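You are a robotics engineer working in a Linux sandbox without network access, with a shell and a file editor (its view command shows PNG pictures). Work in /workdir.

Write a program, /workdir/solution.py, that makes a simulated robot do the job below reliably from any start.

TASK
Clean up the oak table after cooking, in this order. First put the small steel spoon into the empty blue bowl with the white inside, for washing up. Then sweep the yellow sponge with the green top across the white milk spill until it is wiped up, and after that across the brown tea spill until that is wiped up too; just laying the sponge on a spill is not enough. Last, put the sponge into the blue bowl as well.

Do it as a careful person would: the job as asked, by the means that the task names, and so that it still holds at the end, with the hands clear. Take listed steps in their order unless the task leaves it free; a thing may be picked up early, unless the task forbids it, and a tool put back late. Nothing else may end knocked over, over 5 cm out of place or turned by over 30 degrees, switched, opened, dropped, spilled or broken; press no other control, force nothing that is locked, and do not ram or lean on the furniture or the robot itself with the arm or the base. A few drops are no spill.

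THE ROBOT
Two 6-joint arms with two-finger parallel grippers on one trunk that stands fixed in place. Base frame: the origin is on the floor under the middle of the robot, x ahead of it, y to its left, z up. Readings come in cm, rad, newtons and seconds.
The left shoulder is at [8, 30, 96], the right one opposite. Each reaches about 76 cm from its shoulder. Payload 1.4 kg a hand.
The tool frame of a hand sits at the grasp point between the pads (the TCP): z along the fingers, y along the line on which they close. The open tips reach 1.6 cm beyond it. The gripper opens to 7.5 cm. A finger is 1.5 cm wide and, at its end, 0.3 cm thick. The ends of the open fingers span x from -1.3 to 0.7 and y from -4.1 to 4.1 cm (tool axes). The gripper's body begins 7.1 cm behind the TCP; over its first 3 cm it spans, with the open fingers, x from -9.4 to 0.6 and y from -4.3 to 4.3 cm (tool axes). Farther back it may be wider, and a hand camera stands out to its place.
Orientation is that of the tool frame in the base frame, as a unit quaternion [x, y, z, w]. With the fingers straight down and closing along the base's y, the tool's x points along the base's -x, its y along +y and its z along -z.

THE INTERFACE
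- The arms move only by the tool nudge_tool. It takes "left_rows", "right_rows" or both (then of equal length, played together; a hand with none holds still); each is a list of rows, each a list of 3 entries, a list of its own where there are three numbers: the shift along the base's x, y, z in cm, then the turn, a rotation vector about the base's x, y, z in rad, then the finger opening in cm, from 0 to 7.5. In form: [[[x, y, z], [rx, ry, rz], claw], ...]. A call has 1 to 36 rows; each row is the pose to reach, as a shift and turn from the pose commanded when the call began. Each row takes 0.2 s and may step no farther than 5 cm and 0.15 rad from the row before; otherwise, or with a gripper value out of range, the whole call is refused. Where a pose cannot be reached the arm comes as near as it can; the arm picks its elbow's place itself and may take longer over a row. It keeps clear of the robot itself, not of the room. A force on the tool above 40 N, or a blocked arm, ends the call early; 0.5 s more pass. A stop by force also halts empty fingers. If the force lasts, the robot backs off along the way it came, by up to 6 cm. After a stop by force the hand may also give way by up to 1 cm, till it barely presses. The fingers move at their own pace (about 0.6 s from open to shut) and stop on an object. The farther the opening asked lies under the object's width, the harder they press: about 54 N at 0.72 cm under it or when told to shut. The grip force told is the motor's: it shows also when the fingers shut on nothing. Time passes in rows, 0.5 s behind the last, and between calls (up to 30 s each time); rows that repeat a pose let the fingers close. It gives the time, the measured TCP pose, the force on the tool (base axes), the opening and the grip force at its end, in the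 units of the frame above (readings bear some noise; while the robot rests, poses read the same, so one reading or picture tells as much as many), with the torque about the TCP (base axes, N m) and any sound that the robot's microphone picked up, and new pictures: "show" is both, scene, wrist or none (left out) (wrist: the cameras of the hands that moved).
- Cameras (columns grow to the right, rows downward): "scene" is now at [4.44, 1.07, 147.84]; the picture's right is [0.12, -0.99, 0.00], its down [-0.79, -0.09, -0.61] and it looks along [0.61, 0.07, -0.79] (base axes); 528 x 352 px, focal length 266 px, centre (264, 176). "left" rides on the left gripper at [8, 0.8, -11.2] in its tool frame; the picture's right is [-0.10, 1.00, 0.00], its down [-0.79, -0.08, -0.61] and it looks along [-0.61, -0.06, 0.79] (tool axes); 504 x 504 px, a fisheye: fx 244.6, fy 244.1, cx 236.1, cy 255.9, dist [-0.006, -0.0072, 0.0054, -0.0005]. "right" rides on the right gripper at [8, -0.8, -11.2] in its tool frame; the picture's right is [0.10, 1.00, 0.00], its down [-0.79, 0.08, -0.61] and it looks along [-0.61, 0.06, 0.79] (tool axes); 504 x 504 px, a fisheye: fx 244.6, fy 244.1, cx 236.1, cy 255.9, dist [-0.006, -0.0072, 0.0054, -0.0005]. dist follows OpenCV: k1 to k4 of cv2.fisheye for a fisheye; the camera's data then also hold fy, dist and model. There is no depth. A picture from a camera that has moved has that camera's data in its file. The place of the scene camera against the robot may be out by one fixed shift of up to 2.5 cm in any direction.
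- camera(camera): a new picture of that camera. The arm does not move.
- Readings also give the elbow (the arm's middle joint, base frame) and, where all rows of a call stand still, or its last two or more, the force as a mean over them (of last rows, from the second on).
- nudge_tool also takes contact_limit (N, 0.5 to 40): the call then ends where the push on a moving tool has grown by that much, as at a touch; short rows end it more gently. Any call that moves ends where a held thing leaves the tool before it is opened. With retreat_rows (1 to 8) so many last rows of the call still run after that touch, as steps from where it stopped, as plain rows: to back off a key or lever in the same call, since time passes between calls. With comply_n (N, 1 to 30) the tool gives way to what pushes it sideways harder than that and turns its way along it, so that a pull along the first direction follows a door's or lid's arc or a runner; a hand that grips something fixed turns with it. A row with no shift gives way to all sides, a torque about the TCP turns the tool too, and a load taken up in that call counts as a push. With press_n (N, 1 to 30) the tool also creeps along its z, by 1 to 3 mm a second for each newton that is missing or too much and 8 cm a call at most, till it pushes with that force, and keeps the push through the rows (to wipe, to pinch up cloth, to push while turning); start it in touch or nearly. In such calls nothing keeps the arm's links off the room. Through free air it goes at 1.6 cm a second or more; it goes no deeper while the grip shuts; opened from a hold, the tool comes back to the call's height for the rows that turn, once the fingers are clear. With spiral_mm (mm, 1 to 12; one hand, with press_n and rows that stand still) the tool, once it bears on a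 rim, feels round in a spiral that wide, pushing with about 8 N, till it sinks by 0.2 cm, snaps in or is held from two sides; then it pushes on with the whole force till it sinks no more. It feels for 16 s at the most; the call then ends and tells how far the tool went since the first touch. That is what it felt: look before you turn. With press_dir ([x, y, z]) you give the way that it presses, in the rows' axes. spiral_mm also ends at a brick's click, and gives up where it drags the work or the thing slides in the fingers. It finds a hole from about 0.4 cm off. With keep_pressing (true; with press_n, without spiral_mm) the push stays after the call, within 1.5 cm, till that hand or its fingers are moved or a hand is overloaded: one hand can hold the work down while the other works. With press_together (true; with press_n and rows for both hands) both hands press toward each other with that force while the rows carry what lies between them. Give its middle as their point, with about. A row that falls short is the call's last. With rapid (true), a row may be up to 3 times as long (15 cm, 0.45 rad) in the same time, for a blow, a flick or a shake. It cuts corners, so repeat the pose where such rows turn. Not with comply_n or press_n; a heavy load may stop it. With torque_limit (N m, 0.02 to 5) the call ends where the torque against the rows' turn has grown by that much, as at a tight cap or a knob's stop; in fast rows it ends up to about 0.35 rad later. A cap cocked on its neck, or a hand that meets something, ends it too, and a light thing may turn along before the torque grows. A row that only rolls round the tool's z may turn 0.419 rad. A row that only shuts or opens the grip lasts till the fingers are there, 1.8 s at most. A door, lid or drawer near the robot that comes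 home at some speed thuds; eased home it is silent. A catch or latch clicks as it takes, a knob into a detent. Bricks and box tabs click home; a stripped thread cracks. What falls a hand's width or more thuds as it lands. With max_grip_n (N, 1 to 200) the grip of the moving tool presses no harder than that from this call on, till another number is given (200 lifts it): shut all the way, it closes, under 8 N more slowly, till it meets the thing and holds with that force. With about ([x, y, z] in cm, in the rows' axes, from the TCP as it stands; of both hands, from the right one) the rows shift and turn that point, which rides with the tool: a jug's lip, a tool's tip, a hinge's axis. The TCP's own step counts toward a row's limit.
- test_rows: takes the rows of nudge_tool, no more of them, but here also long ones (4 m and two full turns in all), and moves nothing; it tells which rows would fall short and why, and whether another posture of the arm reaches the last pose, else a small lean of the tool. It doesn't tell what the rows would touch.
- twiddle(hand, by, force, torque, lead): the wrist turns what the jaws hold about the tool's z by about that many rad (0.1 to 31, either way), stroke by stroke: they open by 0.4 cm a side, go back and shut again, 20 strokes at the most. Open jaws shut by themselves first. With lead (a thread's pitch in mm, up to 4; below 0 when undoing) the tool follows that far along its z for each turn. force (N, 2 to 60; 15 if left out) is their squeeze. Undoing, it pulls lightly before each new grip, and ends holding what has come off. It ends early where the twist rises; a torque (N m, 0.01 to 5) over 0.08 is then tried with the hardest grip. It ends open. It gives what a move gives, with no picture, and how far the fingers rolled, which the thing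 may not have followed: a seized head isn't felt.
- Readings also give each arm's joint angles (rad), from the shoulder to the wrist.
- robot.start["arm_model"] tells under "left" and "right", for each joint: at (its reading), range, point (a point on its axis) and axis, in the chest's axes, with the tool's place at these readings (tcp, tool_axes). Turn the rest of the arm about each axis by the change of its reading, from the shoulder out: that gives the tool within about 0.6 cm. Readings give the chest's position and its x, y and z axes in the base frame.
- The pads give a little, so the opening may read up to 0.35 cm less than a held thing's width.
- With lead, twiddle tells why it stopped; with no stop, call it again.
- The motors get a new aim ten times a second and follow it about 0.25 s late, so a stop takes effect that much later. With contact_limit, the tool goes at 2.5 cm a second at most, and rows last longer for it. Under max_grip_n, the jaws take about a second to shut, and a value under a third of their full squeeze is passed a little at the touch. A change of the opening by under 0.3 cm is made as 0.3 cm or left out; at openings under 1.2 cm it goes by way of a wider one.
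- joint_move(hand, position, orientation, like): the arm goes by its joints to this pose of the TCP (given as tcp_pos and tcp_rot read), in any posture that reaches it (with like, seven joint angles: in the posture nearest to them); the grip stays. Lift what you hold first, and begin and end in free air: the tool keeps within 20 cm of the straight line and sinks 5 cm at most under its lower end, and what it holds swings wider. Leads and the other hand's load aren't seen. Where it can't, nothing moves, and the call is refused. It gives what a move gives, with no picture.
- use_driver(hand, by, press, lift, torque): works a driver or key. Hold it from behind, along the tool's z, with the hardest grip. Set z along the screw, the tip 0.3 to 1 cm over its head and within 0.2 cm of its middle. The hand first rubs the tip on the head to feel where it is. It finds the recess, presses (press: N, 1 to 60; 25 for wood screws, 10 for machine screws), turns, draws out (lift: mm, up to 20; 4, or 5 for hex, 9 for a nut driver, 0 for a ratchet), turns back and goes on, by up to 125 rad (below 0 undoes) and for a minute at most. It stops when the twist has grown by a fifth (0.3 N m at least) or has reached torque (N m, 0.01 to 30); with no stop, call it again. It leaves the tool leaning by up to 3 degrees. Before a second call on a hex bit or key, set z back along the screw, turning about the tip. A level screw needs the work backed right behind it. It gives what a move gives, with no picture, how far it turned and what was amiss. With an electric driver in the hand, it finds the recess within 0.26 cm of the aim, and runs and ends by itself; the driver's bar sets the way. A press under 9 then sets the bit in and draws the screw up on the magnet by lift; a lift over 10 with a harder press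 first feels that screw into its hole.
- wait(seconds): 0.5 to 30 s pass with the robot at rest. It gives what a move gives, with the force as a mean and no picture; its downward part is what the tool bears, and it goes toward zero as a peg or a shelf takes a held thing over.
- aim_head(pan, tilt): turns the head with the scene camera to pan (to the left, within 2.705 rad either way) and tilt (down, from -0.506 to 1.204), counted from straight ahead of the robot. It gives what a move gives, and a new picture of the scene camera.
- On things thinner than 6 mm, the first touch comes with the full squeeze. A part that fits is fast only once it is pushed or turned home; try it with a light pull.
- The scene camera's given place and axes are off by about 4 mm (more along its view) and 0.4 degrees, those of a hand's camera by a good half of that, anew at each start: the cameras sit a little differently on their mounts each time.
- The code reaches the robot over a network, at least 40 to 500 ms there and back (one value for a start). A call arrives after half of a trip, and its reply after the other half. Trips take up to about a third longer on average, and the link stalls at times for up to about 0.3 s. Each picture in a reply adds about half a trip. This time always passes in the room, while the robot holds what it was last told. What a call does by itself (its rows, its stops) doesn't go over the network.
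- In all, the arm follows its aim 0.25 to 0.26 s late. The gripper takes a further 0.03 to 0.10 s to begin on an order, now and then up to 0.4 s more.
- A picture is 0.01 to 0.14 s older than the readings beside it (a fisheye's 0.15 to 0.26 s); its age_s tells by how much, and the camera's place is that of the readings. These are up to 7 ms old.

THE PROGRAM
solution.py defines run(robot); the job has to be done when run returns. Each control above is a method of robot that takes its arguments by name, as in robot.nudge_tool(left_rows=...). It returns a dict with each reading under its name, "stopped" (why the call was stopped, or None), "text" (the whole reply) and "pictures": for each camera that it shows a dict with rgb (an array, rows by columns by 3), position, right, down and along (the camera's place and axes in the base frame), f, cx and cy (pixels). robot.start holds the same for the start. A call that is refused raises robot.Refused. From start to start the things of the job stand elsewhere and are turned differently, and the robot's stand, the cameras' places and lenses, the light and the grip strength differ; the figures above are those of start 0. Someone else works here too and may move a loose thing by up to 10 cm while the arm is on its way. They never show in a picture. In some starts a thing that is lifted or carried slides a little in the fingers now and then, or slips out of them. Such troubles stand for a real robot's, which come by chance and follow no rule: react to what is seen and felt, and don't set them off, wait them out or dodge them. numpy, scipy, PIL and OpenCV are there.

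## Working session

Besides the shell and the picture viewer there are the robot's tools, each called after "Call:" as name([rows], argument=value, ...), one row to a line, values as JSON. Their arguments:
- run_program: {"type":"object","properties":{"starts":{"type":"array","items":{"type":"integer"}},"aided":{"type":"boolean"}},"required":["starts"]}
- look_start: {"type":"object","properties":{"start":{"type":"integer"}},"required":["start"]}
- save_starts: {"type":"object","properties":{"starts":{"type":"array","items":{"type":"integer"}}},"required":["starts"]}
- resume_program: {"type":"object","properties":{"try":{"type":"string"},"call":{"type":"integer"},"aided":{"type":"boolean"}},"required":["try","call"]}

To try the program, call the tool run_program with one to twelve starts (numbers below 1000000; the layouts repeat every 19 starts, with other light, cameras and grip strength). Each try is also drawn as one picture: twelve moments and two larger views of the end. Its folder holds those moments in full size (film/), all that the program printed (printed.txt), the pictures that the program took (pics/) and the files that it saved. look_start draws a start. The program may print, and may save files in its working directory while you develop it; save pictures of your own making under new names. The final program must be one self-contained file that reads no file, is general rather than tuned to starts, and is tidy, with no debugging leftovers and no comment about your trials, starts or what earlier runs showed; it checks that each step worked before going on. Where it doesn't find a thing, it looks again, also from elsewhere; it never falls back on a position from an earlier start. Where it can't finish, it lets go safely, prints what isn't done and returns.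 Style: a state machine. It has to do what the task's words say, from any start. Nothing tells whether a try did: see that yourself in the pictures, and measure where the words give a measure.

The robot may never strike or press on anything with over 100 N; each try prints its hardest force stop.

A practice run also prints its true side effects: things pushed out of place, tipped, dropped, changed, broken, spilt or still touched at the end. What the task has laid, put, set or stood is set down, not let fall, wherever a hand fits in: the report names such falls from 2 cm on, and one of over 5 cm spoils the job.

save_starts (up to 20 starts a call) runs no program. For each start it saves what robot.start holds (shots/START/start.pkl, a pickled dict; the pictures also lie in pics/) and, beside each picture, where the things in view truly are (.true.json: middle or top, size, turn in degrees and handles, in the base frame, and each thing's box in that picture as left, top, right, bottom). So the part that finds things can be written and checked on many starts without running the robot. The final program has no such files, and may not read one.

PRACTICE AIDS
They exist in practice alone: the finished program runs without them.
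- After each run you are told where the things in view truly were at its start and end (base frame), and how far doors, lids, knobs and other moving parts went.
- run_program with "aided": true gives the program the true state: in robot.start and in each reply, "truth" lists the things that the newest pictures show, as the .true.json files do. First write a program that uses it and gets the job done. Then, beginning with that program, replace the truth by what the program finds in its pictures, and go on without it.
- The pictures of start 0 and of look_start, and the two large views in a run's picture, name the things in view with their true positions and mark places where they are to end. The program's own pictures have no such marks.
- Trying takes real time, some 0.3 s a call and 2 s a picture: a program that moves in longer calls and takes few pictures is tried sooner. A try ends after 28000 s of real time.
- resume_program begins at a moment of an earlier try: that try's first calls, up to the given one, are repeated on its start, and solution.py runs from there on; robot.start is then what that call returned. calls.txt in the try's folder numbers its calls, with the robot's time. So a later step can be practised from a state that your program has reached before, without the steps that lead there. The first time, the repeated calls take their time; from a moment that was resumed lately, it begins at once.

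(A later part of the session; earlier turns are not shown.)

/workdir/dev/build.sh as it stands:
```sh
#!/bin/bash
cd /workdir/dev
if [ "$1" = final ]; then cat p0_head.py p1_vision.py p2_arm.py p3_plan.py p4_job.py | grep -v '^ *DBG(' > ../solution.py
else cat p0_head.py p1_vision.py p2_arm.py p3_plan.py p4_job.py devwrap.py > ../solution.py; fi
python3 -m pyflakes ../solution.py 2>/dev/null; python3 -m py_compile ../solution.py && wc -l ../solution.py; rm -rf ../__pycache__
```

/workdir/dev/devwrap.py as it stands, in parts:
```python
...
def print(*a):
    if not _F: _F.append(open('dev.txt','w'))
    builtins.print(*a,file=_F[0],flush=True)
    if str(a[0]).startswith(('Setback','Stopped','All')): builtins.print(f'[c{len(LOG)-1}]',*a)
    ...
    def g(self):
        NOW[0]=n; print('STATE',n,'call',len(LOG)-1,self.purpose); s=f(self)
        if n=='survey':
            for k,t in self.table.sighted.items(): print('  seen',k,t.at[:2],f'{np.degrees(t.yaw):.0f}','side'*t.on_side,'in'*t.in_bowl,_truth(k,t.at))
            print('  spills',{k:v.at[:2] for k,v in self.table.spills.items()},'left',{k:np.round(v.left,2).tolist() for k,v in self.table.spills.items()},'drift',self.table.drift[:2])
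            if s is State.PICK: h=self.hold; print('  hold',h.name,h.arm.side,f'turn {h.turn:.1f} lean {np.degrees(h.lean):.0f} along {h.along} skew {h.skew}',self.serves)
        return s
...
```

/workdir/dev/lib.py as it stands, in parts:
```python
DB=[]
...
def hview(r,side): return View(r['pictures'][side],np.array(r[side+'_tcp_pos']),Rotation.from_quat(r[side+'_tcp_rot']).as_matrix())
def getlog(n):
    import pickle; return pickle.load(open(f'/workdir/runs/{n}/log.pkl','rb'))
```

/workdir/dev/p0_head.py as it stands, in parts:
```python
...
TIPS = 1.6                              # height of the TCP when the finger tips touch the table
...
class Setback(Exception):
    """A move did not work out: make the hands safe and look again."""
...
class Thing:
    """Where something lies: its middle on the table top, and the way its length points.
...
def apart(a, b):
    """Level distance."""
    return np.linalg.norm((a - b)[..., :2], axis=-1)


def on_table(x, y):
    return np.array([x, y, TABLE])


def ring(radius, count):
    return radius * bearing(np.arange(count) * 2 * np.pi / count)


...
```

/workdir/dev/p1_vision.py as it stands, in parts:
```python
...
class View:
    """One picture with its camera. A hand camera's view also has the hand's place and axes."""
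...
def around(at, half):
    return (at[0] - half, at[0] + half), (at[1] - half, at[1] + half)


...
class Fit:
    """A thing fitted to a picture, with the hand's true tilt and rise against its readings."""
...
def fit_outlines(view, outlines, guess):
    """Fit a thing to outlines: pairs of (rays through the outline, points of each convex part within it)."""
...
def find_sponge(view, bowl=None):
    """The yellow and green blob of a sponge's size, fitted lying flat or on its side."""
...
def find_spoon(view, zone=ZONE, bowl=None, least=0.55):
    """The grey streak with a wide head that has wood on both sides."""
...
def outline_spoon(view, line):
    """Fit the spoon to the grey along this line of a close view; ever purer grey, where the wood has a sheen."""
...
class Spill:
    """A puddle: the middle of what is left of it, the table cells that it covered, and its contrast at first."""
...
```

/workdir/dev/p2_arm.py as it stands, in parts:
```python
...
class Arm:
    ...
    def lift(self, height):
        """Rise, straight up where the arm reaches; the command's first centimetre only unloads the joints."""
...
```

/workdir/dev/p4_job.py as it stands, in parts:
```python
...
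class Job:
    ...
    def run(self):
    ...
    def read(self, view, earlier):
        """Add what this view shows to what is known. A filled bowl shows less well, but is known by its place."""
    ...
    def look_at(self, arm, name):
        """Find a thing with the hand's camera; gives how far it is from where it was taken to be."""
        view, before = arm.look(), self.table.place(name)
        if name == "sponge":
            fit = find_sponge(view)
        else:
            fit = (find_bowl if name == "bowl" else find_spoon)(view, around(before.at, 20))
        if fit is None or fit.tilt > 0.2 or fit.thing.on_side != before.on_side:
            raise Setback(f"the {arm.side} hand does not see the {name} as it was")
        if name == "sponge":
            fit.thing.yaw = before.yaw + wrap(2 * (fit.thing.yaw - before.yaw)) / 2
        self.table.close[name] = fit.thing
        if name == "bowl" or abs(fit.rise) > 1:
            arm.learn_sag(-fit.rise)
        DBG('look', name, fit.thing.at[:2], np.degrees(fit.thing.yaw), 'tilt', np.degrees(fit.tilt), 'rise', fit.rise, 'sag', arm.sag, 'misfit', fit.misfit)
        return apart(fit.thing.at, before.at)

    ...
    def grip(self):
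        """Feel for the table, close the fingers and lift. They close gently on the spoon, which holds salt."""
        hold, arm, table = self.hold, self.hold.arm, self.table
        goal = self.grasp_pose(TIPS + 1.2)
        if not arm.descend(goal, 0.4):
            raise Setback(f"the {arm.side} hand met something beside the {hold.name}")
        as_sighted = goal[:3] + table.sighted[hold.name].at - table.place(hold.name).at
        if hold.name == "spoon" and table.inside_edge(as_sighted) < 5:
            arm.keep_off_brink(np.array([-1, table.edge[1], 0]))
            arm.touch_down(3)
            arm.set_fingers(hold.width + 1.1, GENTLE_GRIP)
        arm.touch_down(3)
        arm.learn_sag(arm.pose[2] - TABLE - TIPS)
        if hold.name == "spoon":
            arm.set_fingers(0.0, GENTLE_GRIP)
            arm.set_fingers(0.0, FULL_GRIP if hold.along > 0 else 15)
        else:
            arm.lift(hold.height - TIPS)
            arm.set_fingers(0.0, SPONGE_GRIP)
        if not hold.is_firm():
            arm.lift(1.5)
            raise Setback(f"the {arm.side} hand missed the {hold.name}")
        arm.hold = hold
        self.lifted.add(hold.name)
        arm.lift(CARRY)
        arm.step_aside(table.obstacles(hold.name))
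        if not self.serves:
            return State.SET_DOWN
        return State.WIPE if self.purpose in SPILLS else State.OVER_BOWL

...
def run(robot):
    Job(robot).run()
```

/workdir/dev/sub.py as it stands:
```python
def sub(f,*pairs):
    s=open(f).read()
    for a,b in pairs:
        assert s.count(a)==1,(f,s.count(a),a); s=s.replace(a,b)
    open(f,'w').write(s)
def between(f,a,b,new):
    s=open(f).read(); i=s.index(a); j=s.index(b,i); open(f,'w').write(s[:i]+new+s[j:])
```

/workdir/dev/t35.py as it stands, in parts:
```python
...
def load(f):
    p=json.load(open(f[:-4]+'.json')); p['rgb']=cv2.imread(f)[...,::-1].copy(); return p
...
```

View /workdir/runs/034_start208/film.png

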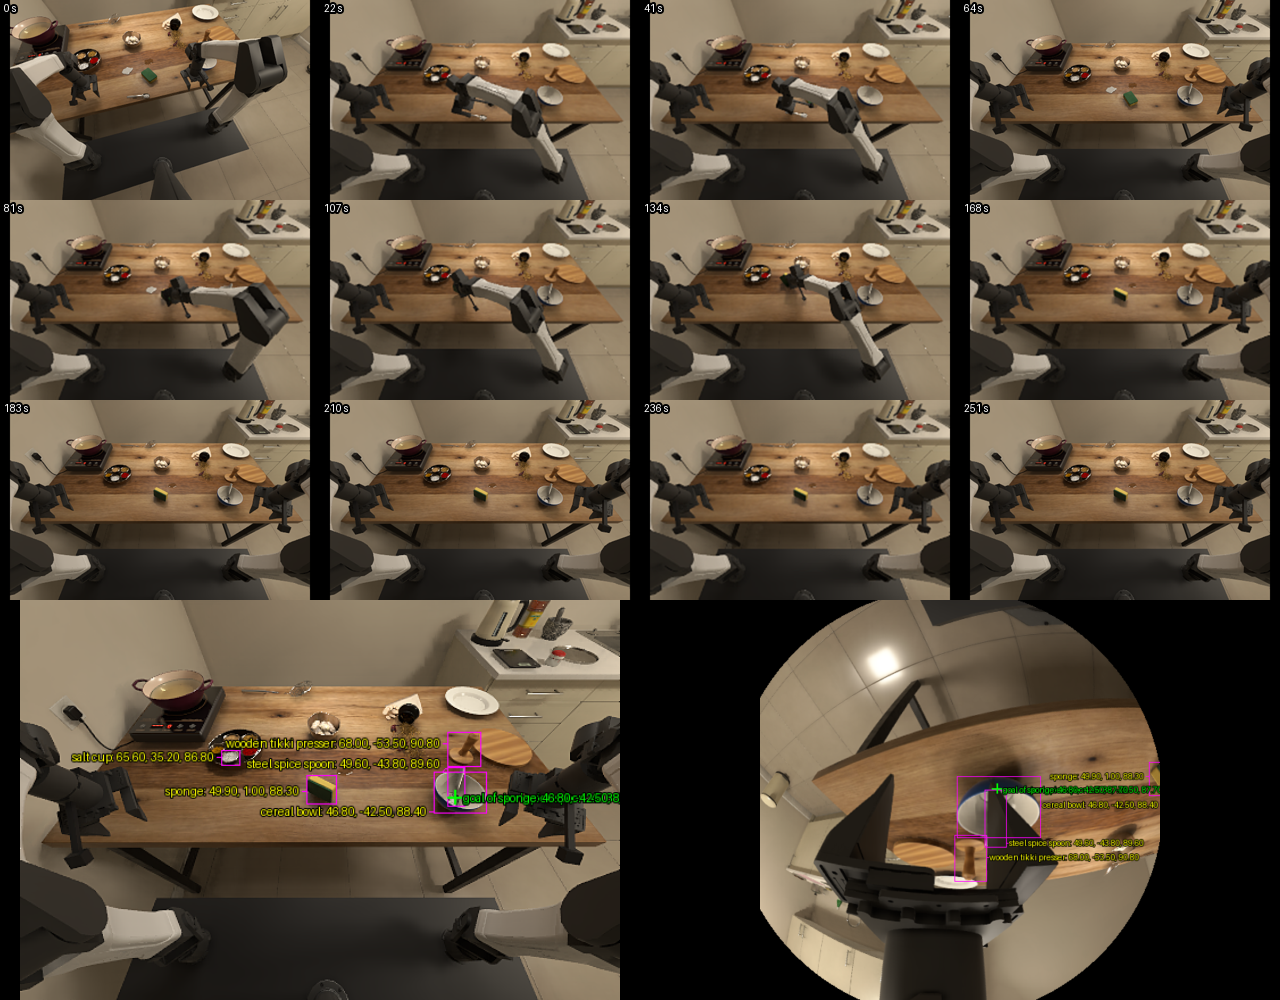

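```bash
cd /workdir/runs/034_start208; python3 - <<'E'
import cv2,numpy as np
a=cv2.imread('pics/048_right.png'); b=cv2.imread('pics/103_right.png'); c=cv2.resize(cv2.imread('pics/101_scene.png')[115:215,215:315],(504,504),interpolation=cv2.INTER_CUBIC)
cv2.imwrite('/tmp/a.png',np.hstack([a,c,b]))
E
cd /workdir/dev; grep -n "def find_sponge" -B32 -A48 p1_vision.py; sed -n 140,185p p1_vision.py
```

```text
131-            return (pixels @ sides[:, :2].T + sides[:, 2]).max(1)
132-
133-        return np.concatenate([np.min([outside(pixels, part) for part in parts], 0) for pixels, parts in seen])
134-
135-    def residuals(p, scale):
136-        gap = gaps(p)
137-        robust = np.sign(gap) * scale * np.sqrt(np.log1p((gap / scale) ** 2))
138-        return np.concatenate([robust * np.sqrt(20 / len(gap)), (p - start) / loose])
139-
140-    seen = [(flat(rays), parts) for rays, parts in outlines]
141-    best = start
142-    for scale in (20.0, 2.0):
143-        best = least_squares(residuals, best, args=(scale,), x_scale=[1, 1, 0.1, 0.05, 0.05, 0.5],
144-                             method="lm", max_nfev=300).x
145-    return Fit(replace(guess, at=on_table(best[0], best[1]), yaw=best[2]), np.hypot(*best[3:5]), best[5],
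146-               np.percentile(np.abs(gaps(best)), 70), (residuals(best, 2.0) ** 2).sum())
147-
148-
149-def outline_rays(view, mask, window):
150-    """Rays through the border of a mask's large parts, except where they run out of the window."""
151-    fine = cv2.resize(mask.astype(np.float32), None, fx=3, fy=3, interpolation=cv2.INTER_LINEAR)
152-    contours, _ = cv2.findContours((fine > 0.5).astype(np.uint8), cv2.RETR_EXTERNAL, cv2.CHAIN_APPROX_NONE)
153-    if not contours:
154-        return np.zeros((0, 3))
155-    longest = max(len(contour) for contour in contours)
156-    pixels = (np.vstack([contour for contour in contours if len(contour) > 0.25 * longest])[:, 0] - 1) / 3
157-    free = cv2.erode(window.astype(np.uint8), np.ones((5, 5), np.uint8), borderValue=0)
158-    columns, rows = np.clip(pixels, 0, None).astype(int).T
159-    pixels = pixels[free[rows, columns] > 0]
160-    return view.rays_at(pixels[::max(1, len(pixels) // 120)])
161-
162-
163:def find_sponge(view, bowl=None):
164-    """The yellow and green blob of a sponge's size, fitted lying flat or on its side."""
165-    rgb = cv2.GaussianBlur(view.rgb, (0, 0), 0.7)
166-    colours = Colours(rgb)
167-    spots = view.hit(view.rays, TABLE + SPONGE_HEIGHT)
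168-    area = ((spots - view.position) ** 2).sum(-1) / view.focal.prod()
169-    inside = view.clear & (colours.bright > 2.9)
170-    for axis, (low, high) in enumerate(ZONE):
171-        inside &= (spots[..., axis] > low - 10) & (spots[..., axis] < high)
172-    green = inside & (colours.red < -0.02) & (colours.yellow - colours.red > 0.16)
173-    both = green | inside & (colours.yellow - colours.red > 0.4)
174-    both = cv2.morphologyEx(both.astype(np.uint8), cv2.MORPH_OPEN, np.ones((3, 3), np.uint8))
175-    count, labels = cv2.connectedComponents(both)
176-    deep_green = green & (colours.red < -0.06) & (colours.yellow - colours.red > 0.25)
177-    sizes, greens = (np.bincount(labels.ravel(), (area * mask).ravel(), count) for mask in (both, deep_green))
178-    greens[(sizes < 10) | (sizes > 130)] = 0
179-    if greens.max() < 0.6:
180-        return None
181-    whole = labels == greens.argmax()
182-    green &= whole
183-    if bowl is not None and apart(view.hit(view.rays[whole].mean(0), TABLE + BOWL_HEIGHT), bowl.at) < 5.5:
184-        return Fit(Thing(bowl.at, in_bowl=True))
185-
186-    def guess(mask):
187-        (x, y), (a, b), angle = cv2.minAreaRect(spots[mask][:, :2].astype(np.float32))
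188-        return Thing(on_table(x, y), np.radians(angle) + (np.pi / 2 if b > a else 0))
189-
190-    outline = outline_rays(view, whole, view.clear)
191-    if len(outline) < 20:
192-        return None
193-    box = rounded_box(SPONGE_LENGTH, SPONGE_WIDTH, (0, SPONGE_HEIGHT), 0.6)
194-    flat = (outline, [box])
195-    fits = []
196-    if green.sum() > 0.3 * whole.sum():
197-        pad = rounded_box(SPONGE_LENGTH, SPONGE_WIDTH, (SPONGE_HEIGHT - SPONGE_PAD, SPONGE_HEIGHT), 0.6)
198-        fits.append(fit_outlines(view, [flat, (outline_rays(view, green, view.clear), [pad])], guess(green)))
199-    if not fits or fits[0].misfit > 2.0:
200-        upright = (outline, [box[:, [0, 2, 1]] + [0, -SPONGE_HEIGHT / 2, SPONGE_WIDTH / 2]])
201-        for turn in np.arange(4) * np.pi / 4:
202-            first = replace(guess(whole), yaw=guess(whole).yaw + turn)
203-            fits.append(fit_outlines(view, [flat], first))
204-            fits.append(fit_outlines(view, [upright], replace(first, on_side=True)))
205-    best = min(fits, key=lambda fit: fit.misfit)
206-    if best.thing.on_side:
207-        to_green = view.rays[green].mean(0) - view.rays[whole].mean(0)
208-        best.thing.yaw += np.pi * (to_green @ bearing(best.thing.yaw + np.pi / 2) > 0)
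209-    return best if best.misfit < 4.0 else None
210-
211-
    seen = [(flat(rays), parts) for rays, parts in outlines]
    best = start
    for scale in (20.0, 2.0):
        best = least_squares(residuals, best, args=(scale,), x_scale=[1, 1, 0.1, 0.05, 0.05, 0.5],
                             method="lm", max_nfev=300).x
    return Fit(replace(guess, at=on_table(best[0], best[1]), yaw=best[2]), np.hypot(*best[3:5]), best[5],
               np.percentile(np.abs(gaps(best)), 70), (residuals(best, 2.0) ** 2).sum())


def outline_rays(view, mask, window):
    """Rays through the border of a mask's large parts, except where they run out of the window."""
    fine = cv2.resize(mask.astype(np.float32), None, fx=3, fy=3, interpolation=cv2.INTER_LINEAR)
    contours, _ = cv2.findContours((fine > 0.5).astype(np.uint8), cv2.RETR_EXTERNAL, cv2.CHAIN_APPROX_NONE)
    if not contours:
        return np.zeros((0, 3))
    longest = max(len(contour) for contour in contours)
    pixels = (np.vstack([contour for contour in contours if len(contour) > 0.25 * longest])[:, 0] - 1) / 3
    free = cv2.erode(window.astype(np.uint8), np.ones((5, 5), np.uint8), borderValue=0)
    columns, rows = np.clip(pixels, 0, None).astype(int).T
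    pixels = pixels[free[rows, columns] > 0]
    return view.rays_at(pixels[::max(1, len(pixels) // 120)])


def find_sponge(view, bowl=None):
    """The yellow and green blob of a sponge's size, fitted lying flat or on its side."""
    rgb = cv2.GaussianBlur(view.rgb, (0, 0), 0.7)
    colours = Colours(rgb)
    spots = view.hit(view.rays, TABLE + SPONGE_HEIGHT)
    area = ((spots - view.position) ** 2).sum(-1) / view.focal.prod()
    inside = view.clear & (colours.bright > 2.9)
    for axis, (low, high) in enumerate(ZONE):
        inside &= (spots[..., axis] > low - 10) & (spots[..., axis] < high)
    green = inside & (colours.red < -0.02) & (colours.yellow - colours.red > 0.16)
    both = green | inside & (colours.yellow - colours.red > 0.4)
    both = cv2.morphologyEx(both.astype(np.uint8), cv2.MORPH_OPEN, np.ones((3, 3), np.uint8))
    count, labels = cv2.connectedComponents(both)
    deep_green = green & (colours.red < -0.06) & (colours.yellow - colours.red > 0.25)
    sizes, greens = (np.bincount(labels.ravel(), (area * mask).ravel(), count) for mask in (both, deep_green))
    greens[(sizes < 10) | (sizes > 130)] = 0
    if greens.max() < 0.6:
        return None
    whole = labels == greens.argmax()
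    green &= whole
    if bowl is not None and apart(view.hit(view.rays[whole].mean(0), TABLE + BOWL_HEIGHT), bowl.at) < 5.5:
        return Fit(Thing(bowl.at, in_bowl=True))
```

View /tmp/a.png

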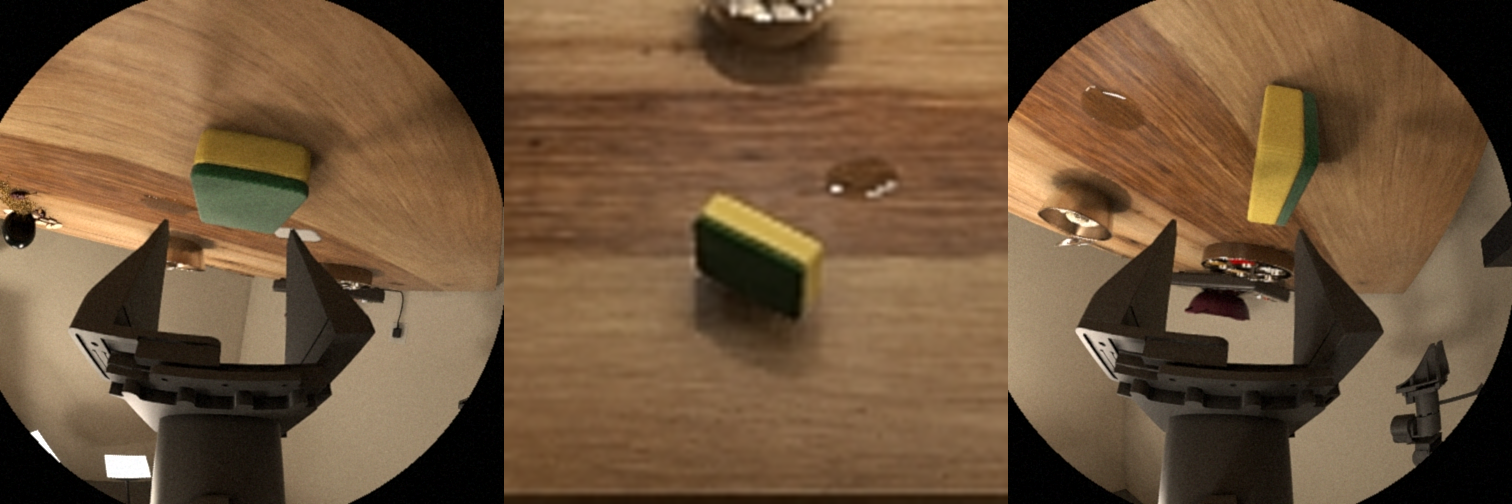

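```bash
cd /workdir/dev; grep -n "on_side" p*.py | cut -c1-150; cat > t51.py <<'E'
import glob,re,numpy as np
np.set_printoptions(precision=2,suppress=True,linewidth=200)
rows=[]
def P(l):
    m=re.search(r'-> \[(.*?)\] h(\S+) l(\S+) .* j(\S+) op(\S+)',l); return np.array(m[1].split(),float),np.radians(float(m[2])),float(m[3]),float(m[4]),float(m[5])
for f in sorted(glob.glob('/workdir/runs/0[123]*/dev.txt')):
    if int(f.split('/')[-2][:3])<14: continue
    T=open(f).read().split('STATE ')
    for k,b in enumerate(T):
        if not b.startswith('grip') or 'look sponge' not in T[k-1]: continue
        L=[l for l in b.split('\n') if l.startswith('    c')]
        i=[n for n,l in enumerate(L) if ' P ' in l]; g=[n for n,l in enumerate(L) if ' n12 ' in l]
        if not i or not g: continue
        t=P(L[i[-1]]); c=P(L[g[0]]); tilt=float(re.findall(r'tilt (\S+)',T[k-1])[-1])
        rows.append((f.split('/')[-2],t[0][2],c[0][2]-t[0][2],c[2],c[3],c[4],tilt,g[0]-i[-1]-1))
R=np.array([r[1:] for r in rows]); print(len(R)); print('touch z, rise, lean, elbow, opening, tilt, lifts'); print(np.percentile(R,[0,5,25,50,75,95,100],axis=0))
for r in sorted(rows,key=lambda r:r[5])[:12]: print(r[0],np.array(r[1:]))
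print(); 
for r in sorted(rows,key=lambda r:-r[2])[:12]: print(r[0],np.array(r[1:]))
E
python3 t51.py
```

```text
p0_head.py:66:    on_side: bool = False
p1_vision.py:204:            fits.append(fit_outlines(view, [upright], replace(first, on_side=True)))
p1_vision.py:206:    if best.thing.on_side:
p2_arm.py:246:    on_side: bool = False
p2_arm.py:265:        return 2.4 if self.on_side else 4.5
p3_plan.py:43:            height = SPONGE_WIDTH if sponge.on_side else SPONGE_HEIGHT
p3_plan.py:85:        return [Hold(name, arm, turn, lean, self.table.place(name).on_side, along)
p4_job.py:163:        tall = 1.5 if hold.name == "spoon" else SPONGE_WIDTH if hold.on_side else SPONGE_HEIGHT
p4_job.py:183:        if fit is None or fit.tilt > 0.2 or fit.thing.on_side != before.on_side:Traceback (most recent call last):
  File "/workdir/dev/t51.py", line 14, in <module>
    t=P(L[i[-1]]); c=P(L[g[0]]); tilt=float(re.findall(r'tilt (\S+)',T[k-1])[-1])
                                      ~~~~~^^^^^^^^^^^^^^^^^^^^^^^^^^^^^^^^^^^^^^
ValueError: could not convert string to float: '[-0.63'
```

```bash
cd /workdir/dev; sed -i "s/<14: continue/<16: continue/; s/tilt=float(re.findall(r'tilt (\\\\S+)',T\[k-1\])\[-1\])/tilt=float((['0']+re.findall(r'tilt ([0-9.]+)',T[k-1]))[-1])/" t51.py; python3 t51.py
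```

```text
145
touch z, rise, lean, elbow, opening, tilt, lifts
[[85.51  0.51 14.    0.83  2.62  0.    1.  ]
 [85.77  0.6  15.2   1.03  4.32  0.    2.  ]
 [86.2   0.76 29.    1.28  4.64  0.65  2.  ]
 [86.69  0.93 35.    1.64  4.81  2.37  3.  ]
 [87.28  1.14 44.    1.98  4.92  4.18  3.  ]
 [88.16  1.34 46.    2.17  5.16  5.82  3.  ]
 [89.41  1.47 46.    2.43  5.33  6.39  4.  ]]
034_start208 [87.62  1.15 44.    2.01  2.62  4.72  3.  ]
021_start64 [85.59  1.14 44.    2.05  4.06  5.06  3.  ]
034_start81 [86.44  1.32 35.    2.02  4.1   6.39  3.  ]
031_start81 [86.5   1.34 29.    1.91  4.12  6.06  3.  ]
018_start64 [87.76  0.99 15.    1.29  4.13  0.    2.  ]
021_start60 [88.36  0.89 46.    1.24  4.32  1.76  2.  ]
021_start60 [87.64  0.9  35.    1.42  4.32  2.98  2.  ]
021_start61 [86.08  1.22 44.    2.3   4.32  3.46  2.  ]
033_start75 [87.23  1.13 44.    2.02  4.34  4.71  3.  ]
018_start62 [86.49  1.34 29.    1.9   4.37  0.    3.  ]
018_start61 [87.45  0.99 16.    1.15  4.38  0.    1.  ]
024_start57 [86.33  0.87 45.    1.03  4.38  5.1   2.  ]

034_start202 [85.54  1.47 44.    1.74  4.44  5.29  3.  ]
021_start60 [85.97  1.45 29.    1.78  4.61  5.03  3.  ]
034_start207 [87.88  1.38 46.    0.95  4.62  1.26  2.  ]
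034_start216 [86.2   1.38 24.    1.84  4.44  5.17  3.  ]
018_start63 [85.89  1.37 39.    1.49  4.6   0.    4.  ]
018_start60 [85.98  1.36 29.    1.79  4.66  0.    3.  ]
018_start62 [86.49  1.34 29.    1.9   4.37  0.    3.  ]
031_start81 [86.5   1.34 29.    1.91  4.12  6.06  3.  ]
031_start83 [86.03  1.34 34.    1.97  4.5   4.54  3.  ]
034_start212 [87.22  1.32 45.    1.11  4.4   3.74  3.  ]
034_start81 [86.44  1.32 35.    2.02  4.1   6.39  3.  ]
033_start74 [87.56  1.31 46.    1.03  4.46  1.99  2.  ]
```

```bash
cd /workdir/runs; awk '/STATE pick/{c++} c>=1' 034_start207/dev.txt | grep -v "seen\|score 1\|changed\|spills\|bowl score" | head -32 | cut -c1-130; echo;  awk '/STATE pick/{c++} c>=1' 034_start212/dev.txt | grep -v "seen bowl\|seen sponge\|changed\|spills\|bowl score" | head -44 | cut -c1-130; ls 034_start207/pics | head -20 | tr '\n' ' '
```

```text
STATE pick call 3 spoon
    c4 t19.5 r n33 d[35.6 35.4 -7.4] -> [63.46 -9.61 96.4 ] h-0 l46 F[-4.3, -2.0, -0.8] j0.73 op7.5 g0.0  
  # spoon score 0.53
Setback: the right hand does not see the spoon as it was.
STATE recover call 5 spoon
STATE survey call 5 spoon
    c6 t27.2 r n30 d[-35.5 -35.4   6.6] -> [ 28.14 -44.97 101.78] h-29 l17 F[0.5, 0.4, -1.6] j1.77 op7.5 g0.1  
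    c7 t28.5 r n2 d[-0.1 -0.   1.2] -> [ 28.05 -44.99 103.04] h-28 l17 F[-0.3, 1.1, -2.5] j1.72 op7.5 g0.3  
  # spoon score 0.88
  hold spoon right turn 0.0 lean 45 along 2.3 skew 0.0 False
STATE pick call 8 spoon
    c9 t39.8 r n33 d[35.5 35.4 -7.8] -> [63.4  -9.7  96.47] h-0 l46 F[-0.7, 0.0, 2.0] j0.78 op7.5 g0.1  
  # spoon score 0.53
Setback: the right hand does not see the spoon as it was.
STATE recover call 10 spoon
STATE survey call 10 spoon
    c11 t47.1 r n28 d[-35.4 -35.3   6.5] -> [ 28.14 -44.78 101.68] h-29 l16 F[0.2, 0.9, -1.9] j1.77 op7.5 g0.1  
    c12 t48.4 r n2 d[-0.1 -0.2  1.3] -> [ 28.07 -45.15 103.09] h-29 l17 F[0.2, 0.3, -3.0] j1.72 op7.5 g0.0  
  # spoon score 0.89
  hold spoon right turn 0.0 lean 45 along 2.3 skew 0.0 False
STATE pick call 13 spoon
    c14 t59.6 r n33 d[35.5 35.5 -7.8] -> [63.47 -9.75 96.62] h-1 l46 F[-0.3, -0.3, 1.8] j0.76 op7.5 g0.3  
    c15 t61.1 r n3 d[ 0.1  0.1 -1.3] -> [63.56 -9.68 95.06] h-1 l45 F[-7.1, -2.8, -1.3] j0.76 op7.5 g0.0  
  # spoon score 0.59
  # look spoon [ 62.09 -10.58] 356.74 tilt 4.88 rise -1.01 sag 1.01 misfit 1.15
  look c16 spoon moved 1.3 err [-0.01  0.42] z85.6
    c17 t66.0 r n2 d[ 0.8 -1.  -1.4] -> [ 64.31 -10.32  93.64] h-3 l45 F[-0.7, -0.1, 0.7] j0.75 op7.5 g0.0  
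    c18 t67.3 r n2 d[ 0.1 -0.4 -1.3] -> [ 64.52 -10.78  91.8 ] h-4 l45 F[3.0, 2.4, 1.0] j0.82 op7.5 g0.0  
  # spoon score 0.69
  # look spoon [ 62.04 -10.55] 356.56 tilt 4.01 rise 0.06 sag 1.01 misfit 1.15
  look c19 spoon moved 0.1 err [-0.06  0.45] z85.6
    c20 t72.2 r n5 d[0 0 0] -> [ 64.58 -10.78  91.67] h-4 l45 F[3.3, 1.5, 1.6] j0.82 op4.5 g0.0  

STATE pick call 3 spoon
    c4 t19.2 r n31 d[25.1 26.  -9.5] -> [ 52.92 -19.12  93.88] h-56 l21 F[-6.7, -1.5, -1.4] j0.79 op7.51 g0.0  
  # spoon score 0.87
  # look spoon [ 51.12 -16.62] 309.12 tilt 0.57 rise -0.55 sag 0.0 misfit 0.65
  look c5 spoon moved 0.9 err [ 0.22 -0.22] z85.6
    c6 t21.6 r n2 d[-0.4  0.7 -1.5] -> [ 52.78 -18.53  91.24] h-51 l20 F[-0.1, -0.1, -0.9] j0.88 op7.51 g0.0  
    c7 t22.6 r n1 d[-0.2  0.1 -0.4] -> [ 52.67 -18.41  91.01] h-51 l20 F[11.9, 3.8, 1.8] j0.95 op7.51 g0.1  
    c8 t23.7 r n2 d[-0.1  0.  -1.7] -> [ 52.65 -18.42  89.59] h-51 l20 F[4.5, 1.9, 1.3] j1.02 op7.51 g0.0  
  # spoon score 0.84
  # look spoon [ 51.03 -16.2 ] 309.33 tilt 1.74 rise -0.48 sag 0.0 misfit 0.75
  look c9 spoon moved 0.4 err [0.13 0.2 ] z85.6
    c10 t27.2 r n5 d[0 0 0] -> [ 52.64 -18.4   89.6 ] h-51 l20 F[4.0, 0.6, 0.9] j1.02 op4.51 g0.1  
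STATE grip call 10 spoon
    c11 t28.3 r n2 d[-0.2  0.4 -1.8] -> [ 52.26 -18.15  87.54] h-51 l20 F[-0.1, -0.8, 0.5] j1.10 op4.51 g0.0  
    c12 t30.6 r n8 P d[0 0 0] -> [ 52.42 -18.09  86.96] h-51 l20 F[7.3, 1.8, 3.8] j1.13 op4.51 g0.5  
    c13 t36.3 r n12 d[0 0 0] -> [ 52.31 -18.04  86.96] h-51 l20 F[-2.8, -0.9, 1.8] j1.14 op0.0 g45.6  
    c14 t38.0 r n5 d[0 0 0] -> [ 52.31 -18.04  86.96] h-51 l20 F[-3.3, -1.1, 0.5] j1.14 op0.0 g45.8  
    c15 t39.4 r n3 d[0.  0.  2.2] -> [ 52.23 -18.07  88.41] h-50 l20 F[5.6, 1.0, -0.3] j1.08 op0.0 g45.6  
Setback: the right hand missed the spoon.
STATE recover call 15 spoon
    c16 t41.5 r n5 d[0 0 0] -> [ 52.24 -18.08  88.39] h-51 l20 F[1.5, 0.1, -1.6] j1.08 op4.51 g0.1  
    c17 t43.6 r n7 d[0. 0. 6.] -> [ 52.46 -18.06  95.16] h-51 l21 F[-6.6, -2.1, -2.0] j0.79 op4.51 g0.1  
STATE survey call 17 spoon
    c18 t50.1 r n29 d[-24.5 -26.9   8.2] -> [ 27.73 -44.69 102.54] h-29 l16 F[0.9, 1.0, -2.2] j1.74 op4.51 g0.1  
  # spoon score 0.84
  seen spoon [ 45.92 -17.26] 307   err [ 0.62 -0.46] z85.6
  hold spoon right turn 0.0 lean 20 along 2.3 skew 0.0 True
STATE pick call 19 spoon
    c20 t57.7 r n18 d[18.9 26.6 -9.2] -> [ 46.52 -18.03  93.26] h-53 l20 F[5.6, 2.2, 1.5] j1.29 op7.51 g0.0  
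  # spoon score 0.91
  # look spoon [ 45.08 -16.85] 308.56 tilt 4.28 rise -0.45 sag 0.0 misfit 0.81
  look c21 spoon moved 0.6 err [-0.22 -0.05] z85.6
    c22 t60.0 r n3 d[-0.  -0.6 -2. ] -> [ 46.69 -18.61  91.52] h-52 l20 F[5.3, 2.6, 0.8] j1.37 op7.51 g0.0  
    c23 t61.3 r n3 d[-0.2 -0.  -2.2] -> [ 46.54 -18.72  89.24] h-51 l21 F[4.3, 2.5, 1.3] j1.47 op7.51 g0.1  
  # spoon score 0.83
  # look spoon [ 45.28 -16.89] 308.29 tilt 4.47 rise -0.42 sag 0.0 misfit 1.07
  look c24 spoon moved 0.2 err [-0.02 -0.09] z85.6
    c25 t64.3 r n5 d[0 0 0] -> [ 46.59 -18.76  89.24] h-51 l21 F[2.1, 1.9, 0.0] j1.47 op4.51 g0.0  
STATE grip call 25 spoon
    c26 t65.4 r n2 d[ 0.1  0.1 -1.4] -> [ 46.83 -18.64  88.81] h-52 l21 F[-0.6, 0.4, 1.9] j1.47 op4.51 g0.1  
    c27 t67.7 r n8 P d[0 0 0] -> [ 46.85 -18.56  86.91] h-51 l20 F[2.3, 2.9, 4.6] j1.52 op4.51 g0.1  
    c28 t75.6 r n12 d[0 0 0] -> [ 46.29 -18.85  86.84] h-51 l20 F[2.2, 0.8, 4.9] j1.53 op2.4 g1.6  
    c29 t77.3 r n5 d[0 0 0] -> [ 46.33 -18.85  86.84] h-51 l20 F[0.1, -1.1, 5.3] j1.53 op1.22 g59.9  
    c30 t78.6 r n3 d[0.  0.  3.2] -> [ 46.28 -18.96  88.05] h-51 l20 F[0.0, 0.5, -2.1] j1.48 op1.22 g60.7  
000_left.json 000_left.png 000_right.json 000_right.png 000_scene.json 000_scene.png 004_scene.json 004_scene.png 007_right.json 007_right.png 011_scene.json 011_scene.png 014_right.json 014_right.png 018_scene.json 018_scene.png 022_right.json 022_right.png 026_right.json 026_right.png 
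```

```bash
cd /workdir/runs/034_start207; python3 - <<'E'
import cv2,numpy as np
cv2.imwrite('/tmp/a.png',np.hstack([cv2.imread(f'pics/{k}_right.png') for k in('007','026')]))
E
cd /workdir/dev; sed -n '/^def shows_bowl/,/^class Spill/p' p1_vision.py; cat ../runs/0[23]*/dev.txt | grep -B1 "# look spoon" | grep -o "score .*" | cut -c7- | sort -n | head -30 | tr '\n' ' '
```

```text
def shows_bowl(view, bowl):
    """Whether a view from very near has no wood where the bowl should be, and no blue or white just beyond it."""
    colours, outside = Colours(cv2.GaussianBlur(view.rgb, (0, 0), 1.0)), off_bowl(view, view.rays, bowl)
    inside, beyond = outside < -1.2, view.clear & (outside > 1.5) & (outside < 5)
    wood = (colours.red > 0.18) & (np.abs(colours.yellow - colours.red - 0.07) < 0.2) & (colours.bright > 3.3)
    white = (colours.tint < 0.15) & (colours.bright > np.percentile(colours.bright[inside], 80) - 0.3)
    blue = colours.red + colours.yellow < -0.5
    DBG('bowl check', (wood & inside).sum() / inside.sum(), ((blue | white) & beyond).sum() / inside.sum())
    return (wood & inside).sum() + ((blue | white) & beyond).sum() < 0.15 * inside.sum()


def find_spoon(view, zone=ZONE, bowl=None, least=0.55):
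    """The grey streak with a wide head that has wood on both sides."""
    top = TopView(view, TABLE + 0.7, zone, 0.2)
    tint, wood = top.smooth(np.minimum(top.tint, 0.6), 0.15), top.smooth(top.wood(), 0.3) > 0.4
    tint[top.smooth(top.white, 0.3) < np.median(top.white) - 0.5] = 0.6
    if bowl is not None:
        tint[off_bowl(view, top.points - view.position, bowl) < 0.5] = 0.6
    stations = np.linspace(0.5 - SPOON_LENGTH / 2, SPOON_LENGTH / 2 - 0.5, 14)
    head = (stations > -6.2) & (stations < -3)
    body, flank = np.where(head, 0.9, 0.1), np.where(stations < -2, 2.7, 1.5)
    probes = np.stack([np.stack([stations, side, 0 * side], -1)
                       for side in (-flank, -body, 0 * body, body, flank)]).reshape(-1, 3)

    def best_of(centres, yaws, order):
        scores = []
        for yaw in yaws:
            points = laid_out(probes, centres, yaw).reshape(len(centres), 5, -1, 3)
            values = top.sample(tint, points, order)
            contrast = np.minimum(values[:, 0], values[:, 4]) - values[:, 1:4].mean(1)
            free = top.sample(wood, points[:, ::4]).mean(2).min(1)
            scores.append(np.tanh(contrast / 0.25).mean(1) * np.minimum(free / 0.6, 1) ** 2)
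        turn, place = np.unravel_index(np.argmax(scores), np.shape(scores))
        return Thing(centres[place], yaws[turn]), scores[turn][place]

    greyer = top.smooth(tint, 1.2) - tint > 0.04
    centres = top.points[::2, ::2][greyer[::2, ::2]]
    if not len(centres):
        return None
    spoon, _ = best_of(centres, np.radians(np.arange(0, 360, 5)), 0)
    nudges = np.stack(np.meshgrid(np.arange(-12, 13) * 0.1, np.arange(-5, 6) * 0.1, [0.0]), -1).reshape(-1, 3)
    spoon, score = best_of(laid_out(nudges, spoon.at, spoon.yaw), spoon.yaw + np.radians(np.arange(-5, 6)), 1)
    DBG('spoon score', score)
    if score < least:
        return None
    if view.tcp is None:
        return Fit(spoon)
    return outline_spoon(view, spoon) or (Fit(spoon) if score > 0.7 else None)


def outline_spoon(view, line):
    """Fit the spoon to the grey along this line of a close view; ever purer grey, where the wood has a sheen."""
    spots = view.hit(view.rays, TABLE + 0.7) - line.at
    along, across = (np.abs(spots @ bearing(line.yaw + turn)) for turn in (0, np.pi / 2))
    near = view.clear & (along < 16) & (across < 2.6)
    tint = Colours(cv2.GaussianBlur(view.rgb, (0, 0), 0.8)).tint
    tint /= np.percentile(tint[near], 75)
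    wood = cv2.erode((near & (tint > 0.7)).astype(np.uint8), np.ones((3, 3), np.uint8)) > 0
    if wood.sum() < 100:
        return None
    brinks = ConvexHull(spots[wood][:, :2], qhull_options="QJ").equations
    near[near] = (spots[near][:, :2] @ brinks[:, :2].T + brinks[:, 2]).max(1) < 0
    guesses = [Thing(line.at + shift * bearing(line.yaw), line.yaw + turn)
               for turn in (0, np.pi) for shift in (0, -3, 3)]
    fits = []
    for limit in (0.55, 0.42, 0.3):
        grey = cv2.morphologyEx((near & (tint < limit)).astype(np.uint8), cv2.MORPH_CLOSE, np.ones((5, 5), np.uint8))
        count, labels = cv2.connectedComponents(grey)
        on_axis = np.bincount(labels[(labels > 0) & (along < 6) & (across < 0.5)], minlength=count)
        outline = outline_rays(view, on_axis[labels] > 15, near)
        if len(outline) >= 20:
            fits += [fit_outlines(view, [(outline, spoon_shapes())], guess) for guess in guesses]
        if any(fit.misfit < 1.3 for fit in fits):
            break
    return min((fit for fit in fits if fit.misfit < 5), key=lambda fit: fit.cost, default=None)


def bowl_shades(view, bowl):
    """The pattern of light and dark inside the bowl's rim."""
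    top = TopView(view, TABLE + BOWL_HEIGHT, around(bowl.at, 10))
    inside = np.vstack([ring(radius, int(10 * radius)) for radius in np.arange(0.5, BOWL_RADIUS - 1, 0.5)])
    shades = top.sample(top.smooth(top.white, 0.2), bowl.at + inside, order=1)
    return shades - np.median(shades)


def find_front_edge(top):
    """The table's near edge, x = a + b y: the longest line with the bright top beyond it."""
    y = np.arange(-40.0, 40.0)
    lines = np.stack(np.meshgrid(np.arange(ZONE[0][0] + 1, 55, 0.25), np.arange(-0.3, 0.3, 0.01)), -1).reshape(-1, 2)
    points = np.stack(np.broadcast_arrays(lines[:, :1] + lines[:, 1:] * y, y), -1)
    step = top.sample(top.bright, points + [0.6, 0]) - top.sample(top.bright, points - [0.6, 0])
    return lines[np.clip(step, 0, 0.7).mean(1).argmax()]


@dataclass
class Spill:
0.56 0.58 0.59 0.6 0.63 0.64 0.67 0.68 0.68 0.68 0.69 0.69 0.7 0.7 0.71 0.71 0.71 0.73 0.73 0.73 0.74 0.74 0.74 0.74 0.74 0.75 0.76 0.76 0.77 0.77 
```

View /tmp/a.png

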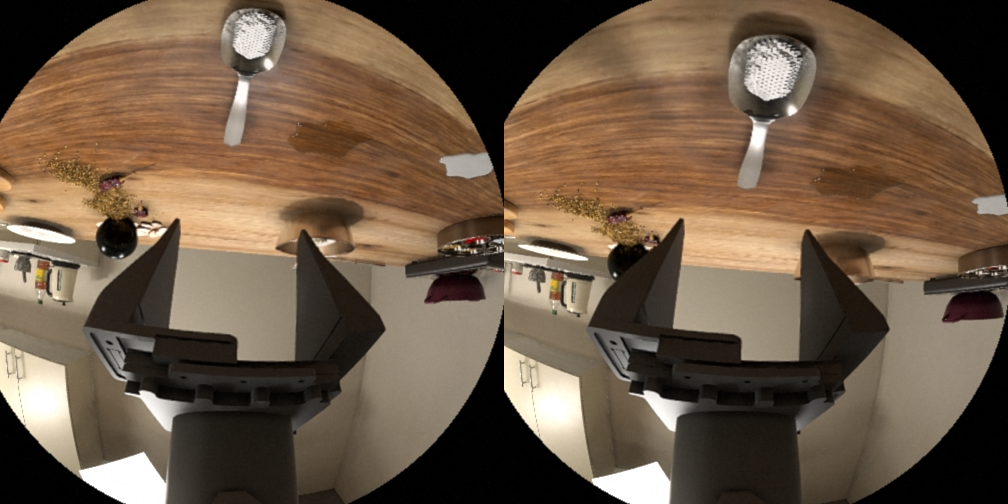

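```bash
cd /workdir/dev; cat > /tmp/s.py <<'E'
exec(open('sub.py').read())
sub('p1_vision.py',("""    if score < least:
        return None
    if view.tcp is None:
        return Fit(spoon)
    return outline_spoon(view, spoon) or (Fit(spoon) if score > 0.7 else None)
""","""    if view.tcp is None:
        return Fit(spoon) if score > least else None
    fit = outline_spoon(view, spoon) if score > 0.4 else None
    if fit and fit.misfit < (5.0 if score > least else 1.6):
        return fit
    return Fit(spoon) if score > 0.7 else None
"""),
("""    if green.sum() > 0.3 * whole.sum():
        pad =""","""    green_faces_us = green.sum() > 0.3 * whole.sum()
    upended = green_faces_us and view.tcp is None and view.rays[green, 2].mean() < view.rays[whole, 2].mean() - 0.001
    if green_faces_us and not upended:
        pad ="""),
("""            fits.append(fit_outlines(view, [flat], first))
            fits.append(fit_outlines(view, [upright], replace(first, on_side=True)))
""","""            fits.append(fit_outlines(view, [upright], replace(first, on_side=True)))
            fits += [] if upended else [fit_outlines(view, [flat], first)]
"""))
sub('p4_job.py',("if fit is None or fit.tilt > 0.2 or fit.thing.on_side != before.on_side:","if fit is None or fit.tilt > 0.2:"),
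("""            raise Setback(f"the {arm.side} hand does not see the {name} as it was")
        if name == "sponge":
""","""            raise Setback(f"the {arm.side} hand does not see the {name}")
        if name == "sponge":
            self.hold.on_side = fit.thing.on_side
"""),
("arm.lift(hold.height - TIPS)","arm.lift(0.25)"))
E
python3 /tmp/s.py; ./build.sh
cat > t52.py <<'E'
from t35 import *
from multiprocessing import Pool
def one(d):
    out=[]
    try: L=pickle.load(open(d+'/log.pkl','rb'))
    except Exception: return out
    T={}
    for k,(tag,r) in enumerate(L):
        for t in r.get('truth') or []: T[t['name']]=t
        P=r.get('pictures') or {}
        if k and 'scene' in P and 'sponge' in T and T['sponge']['centre'][2]<89:
            f=find_sponge(View(P['scene'])); z=T['sponge']['centre'][2]
            out.append(('scene',f is not None and f.thing.on_side==(z>87.5) and apart(f.thing.at,np.array(T['sponge']['centre']))<3.5,d[-12:],k,z,f))
        for side in('left','right'):
            if k and side in P and tag=='pick' and 'steel spice spoon' in T and T['steel spice spoon']['centre'][2]>88 and k%2:
                v=hview(r,side); DB.clear(); f=find_spoon(v,around(np.array(r[side+'_tcp_pos']),20))
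                out.append(('nospoon',f is None,d[-12:],k,DB[-1:],f))
    return out
D=sorted(glob.glob('/workdir/runs/03[34]*'))
with Pool(2) as p: R=[x for r in p.map(one,D) for x in r]
print(Counter((r[0],bool(r[1])) for r in R))
for r in R:
    if not r[1] or r[0]=='scene' and r[4]>87.5 and r[3]<85: print(r)
L=getlog('034_start207'); print(find_spoon(hview(L[5][1],'right'),around(np.array([62,-11]),20)))
E
time python3 t52.py
```

```text
1411 ../solution.pymultiprocessing.pool.RemoteTraceback: 
"""
Traceback (most recent call last):
  File "/workdir/dev/t52.py", line 16, in one
    v=hview(r,side); DB.clear(); f=find_spoon(v,around(np.array(r[side+'_tcp_pos']),20))
  File "/workdir/dev/lib.py", line 7, in hview
    def hview(r,side): return View(r['pictures'][side],np.array(r[side+'_tcp_pos']),Rotation.from_quat(r[side+'_tcp_rot']).as_matrix())
                                                                ~^^^^^^^^^^^^^^^^^
KeyError: 'left_tcp_pos'
"""

The above exception was the direct cause of the following exception:

Traceback (most recent call last):
  File "/workdir/dev/t52.py", line 20, in <module>
    with Pool(2) as p: R=[x for r in p.map(one,D) for x in r]
                                     ~~~~~^^^^^^^
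KeyError: 'left_tcp_pos'

real	0m3.266s
user	0m4.306s
sys	0m0.794s
```

Call:
resume_program(try="034_start208", call=78, aided=true)

```text
start 208: the program ran to its end; ended at 196 s after 16 calls; force stops 0; side effects: none; picture: runs/035_start208/film.png
truly, at the start (base frame, cm): steel spice spoon middle [35.1, 4.2, 85.6], turned 78.0 degrees; cereal bowl middle [46.8, -42.5, 88.4], turned -61.0 degrees; sponge middle [47.6, -5.5, 86.6]; salt cup middle [65.6, 35.2, 86.8], turned -90.0 degrees; red chilli powder cup middle [69.0, 28.3, 86.8], turned -90.0 degrees; round steel masala box middle [71.1, 34.3, 86.7], turned -90.0 degrees; turmeric cup middle [69.8, 41.1, 86.8], turned -90.0 degrees; coriander powder cup middle [75.7, 29.6, 86.8], turned -90.0 degrees; dry mango powder cup middle [75.6, 37.0, 86.8], turned -90.0 degrees; long dried red chilli middle [73.9, -31.5, 85.5], turned -90.0 degrees; wooden tikki presser middle [68.0, -53.5, 90.8], turned -90.0 degrees
truly, at the end (base frame, cm): steel spice spoon middle [49.6, -43.8, 89.6], turned -21.0 degrees; cereal bowl middle [46.8, -42.5, 88.4], turned -61.0 degrees; sponge middle [49.9, 1.0, 88.3]; salt cup middle [65.6, 35.2, 86.8], turned -90.0 degrees; wooden tikki presser middle [68.0, -53.5, 90.8], turned -90.0 degrees
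[c16] Stopped, since the spoon cannot be found. Not done: put the spoon into the bowl; wipe up the milk; wipe up the tea; put the sponge into the bowl.
```

```bash
cd /workdir/dev; cat mkexp.sh; cat > x1.py <<'E'

def _run(robot):
    j=Job(robot); j.lifted={'spoon','sponge'}; j.table.empty_bowl=5.0
    j.table.spills['milk']=Spill('milk',on_table(58,3.7),on_table(58,3.7)+ring(2,8),1.0,(0.1,))
    j.table.sighted['spoon']=Thing(on_table(47,-43),np.radians(340),in_bowl=True)
    j.run()
E
./mkexp.sh x1.py
python3 - <<'E'
s=open('t52.py').read()
s=s.replace("    T={}\n","    T={}; S={}\n").replace("        P=r.get","        S.update(r); r={**S,'pictures':r.get('pictures')}\n        P=r.get").replace("L=getlog('034_start207'); print(find_spoon(hview(L[5][1],'right')","L=getlog('034_start207'); print(find_spoon(hview({**L[4][1],**L[5][1]},'right')").replace("03[34]*","03[34]_*")
open('t52.py','w').write(s)
E
time python3 t52.py
```

```text
#!/bin/bash
# build an experiment: parts + dev wrapper + the given file (which redefines _run)
cd /workdir/dev; cat p0_head.py p1_vision.py p2_arm.py p3_plan.py p4_job.py devwrap.py $1 > ../solution.py
Counter({('scene', True): 97, ('nospoon', True): 50, ('nospoon', False): 4})
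('nospoon', False, '/033_start53', 39, [('spoon score', np.float64(0.4189930260181427))], Fit(thing=Thing(at=array([50.31, 15.92, 85.  ]), yaw=np.float64(3.3355191155752384), on_side=False, in_bowl=False), tilt=np.float64(0.06781282794372075), rise=np.float64(-0.3081572735695364), misfit=np.float64(0.6250792418776594), cost=np.float64(12.878443614473067)))
('nospoon', False, '034_start201', 35, [('spoon score', np.float64(0.4781839847564697))], Fit(thing=Thing(at=array([57.86, 18.85, 85.  ]), yaw=np.float64(5.057766534213862), on_side=False, in_bowl=False), tilt=np.float64(0.11326438011050022), rise=np.float64(-1.0070818052067831), misfit=np.float64(1.2715116607554557), cost=np.float64(35.48815532000821)))
('scene', np.True_, '034_start208', 80, 88.3, Fit(thing=Thing(at=array([52.1 , -0.45, 85.  ]), yaw=np.float64(4.075825556484015), on_side=True, in_bowl=False), tilt=np.float64(0.000903446624850725), rise=np.float64(0.9433924864534351), misfit=np.float64(0.6638583609368428), cost=np.float64(8.203447013329011)))
('scene', np.True_, '034_start208', 84, 88.3, Fit(thing=Thing(at=array([52.37, -0.39, 85.  ]), yaw=np.float64(4.075845706541894), on_side=True, in_bowl=False), tilt=np.float64(0.0012966911793841017), rise=np.float64(1.26849940208951), misfit=np.float64(0.693245745743603), cost=np.float64(8.938818487257437)))
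('nospoon', False, '034_start215', 37, [('spoon score', np.float64(0.4788471758365631))], Fit(thing=Thing(at=array([54.89,  9.19, 85.  ]), yaw=np.float64(4.815206472475018), on_side=False, in_bowl=False), tilt=np.float64(0.09070570854318237), rise=np.float64(-2.094022129456466), misfit=np.float64(1.16796352885718), cost=np.float64(39.81084624971149)))
('nospoon', False, '034_start215', 41, [('spoon score', np.float64(0.430122435092926))], Fit(thing=Thing(at=array([54.67,  9.78, 85.  ]), yaw=np.float64(4.688340341751938), on_side=False, in_bowl=False), tilt=np.float64(0.0219907116908928), rise=np.float64(-1.2249724618159175), misfit=np.float64(0.6758868954218884), cost=np.float64(18.0481195874535)))
None
real	0m22.652s
user	0m38.033s
sys	0m1.418s
```

Call:
resume_program(try="034_start208", call=78, aided=true)

```text
start 208: the program ran to its end; ended at 298 s after 80 calls; force stops 0; side effects: none; picture: runs/036_start208/film.png
truly, at the start (base frame, cm): steel spice spoon middle [35.1, 4.2, 85.6], turned 78.0 degrees; cereal bowl middle [46.8, -42.5, 88.4], turned -61.0 degrees; sponge middle [47.6, -5.5, 86.6]; salt cup middle [65.6, 35.2, 86.8], turned -90.0 degrees; red chilli powder cup middle [69.0, 28.3, 86.8], turned -90.0 degrees; round steel masala box middle [71.1, 34.3, 86.7], turned -90.0 degrees; turmeric cup middle [69.8, 41.1, 86.8], turned -90.0 degrees; coriander powder cup middle [75.7, 29.6, 86.8], turned -90.0 degrees; dry mango powder cup middle [75.6, 37.0, 86.8], turned -90.0 degrees; long dried red chilli middle [73.9, -31.5, 85.5], turned -90.0 degrees; wooden tikki presser middle [68.0, -53.5, 90.8], turned -90.0 degrees
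truly, at the end (base frame, cm): steel spice spoon middle [49.6, -43.8, 89.7], turned -21.0 degrees; cereal bowl middle [46.8, -42.5, 88.4], turned -61.0 degrees; sponge middle [45.5, -42.2, 91.2]; salt cup middle [65.6, 35.2, 86.8], turned -90.0 degrees; wooden tikki presser middle [68.0, -53.5, 90.8], turned -90.0 degrees
[c80] All is done.
```

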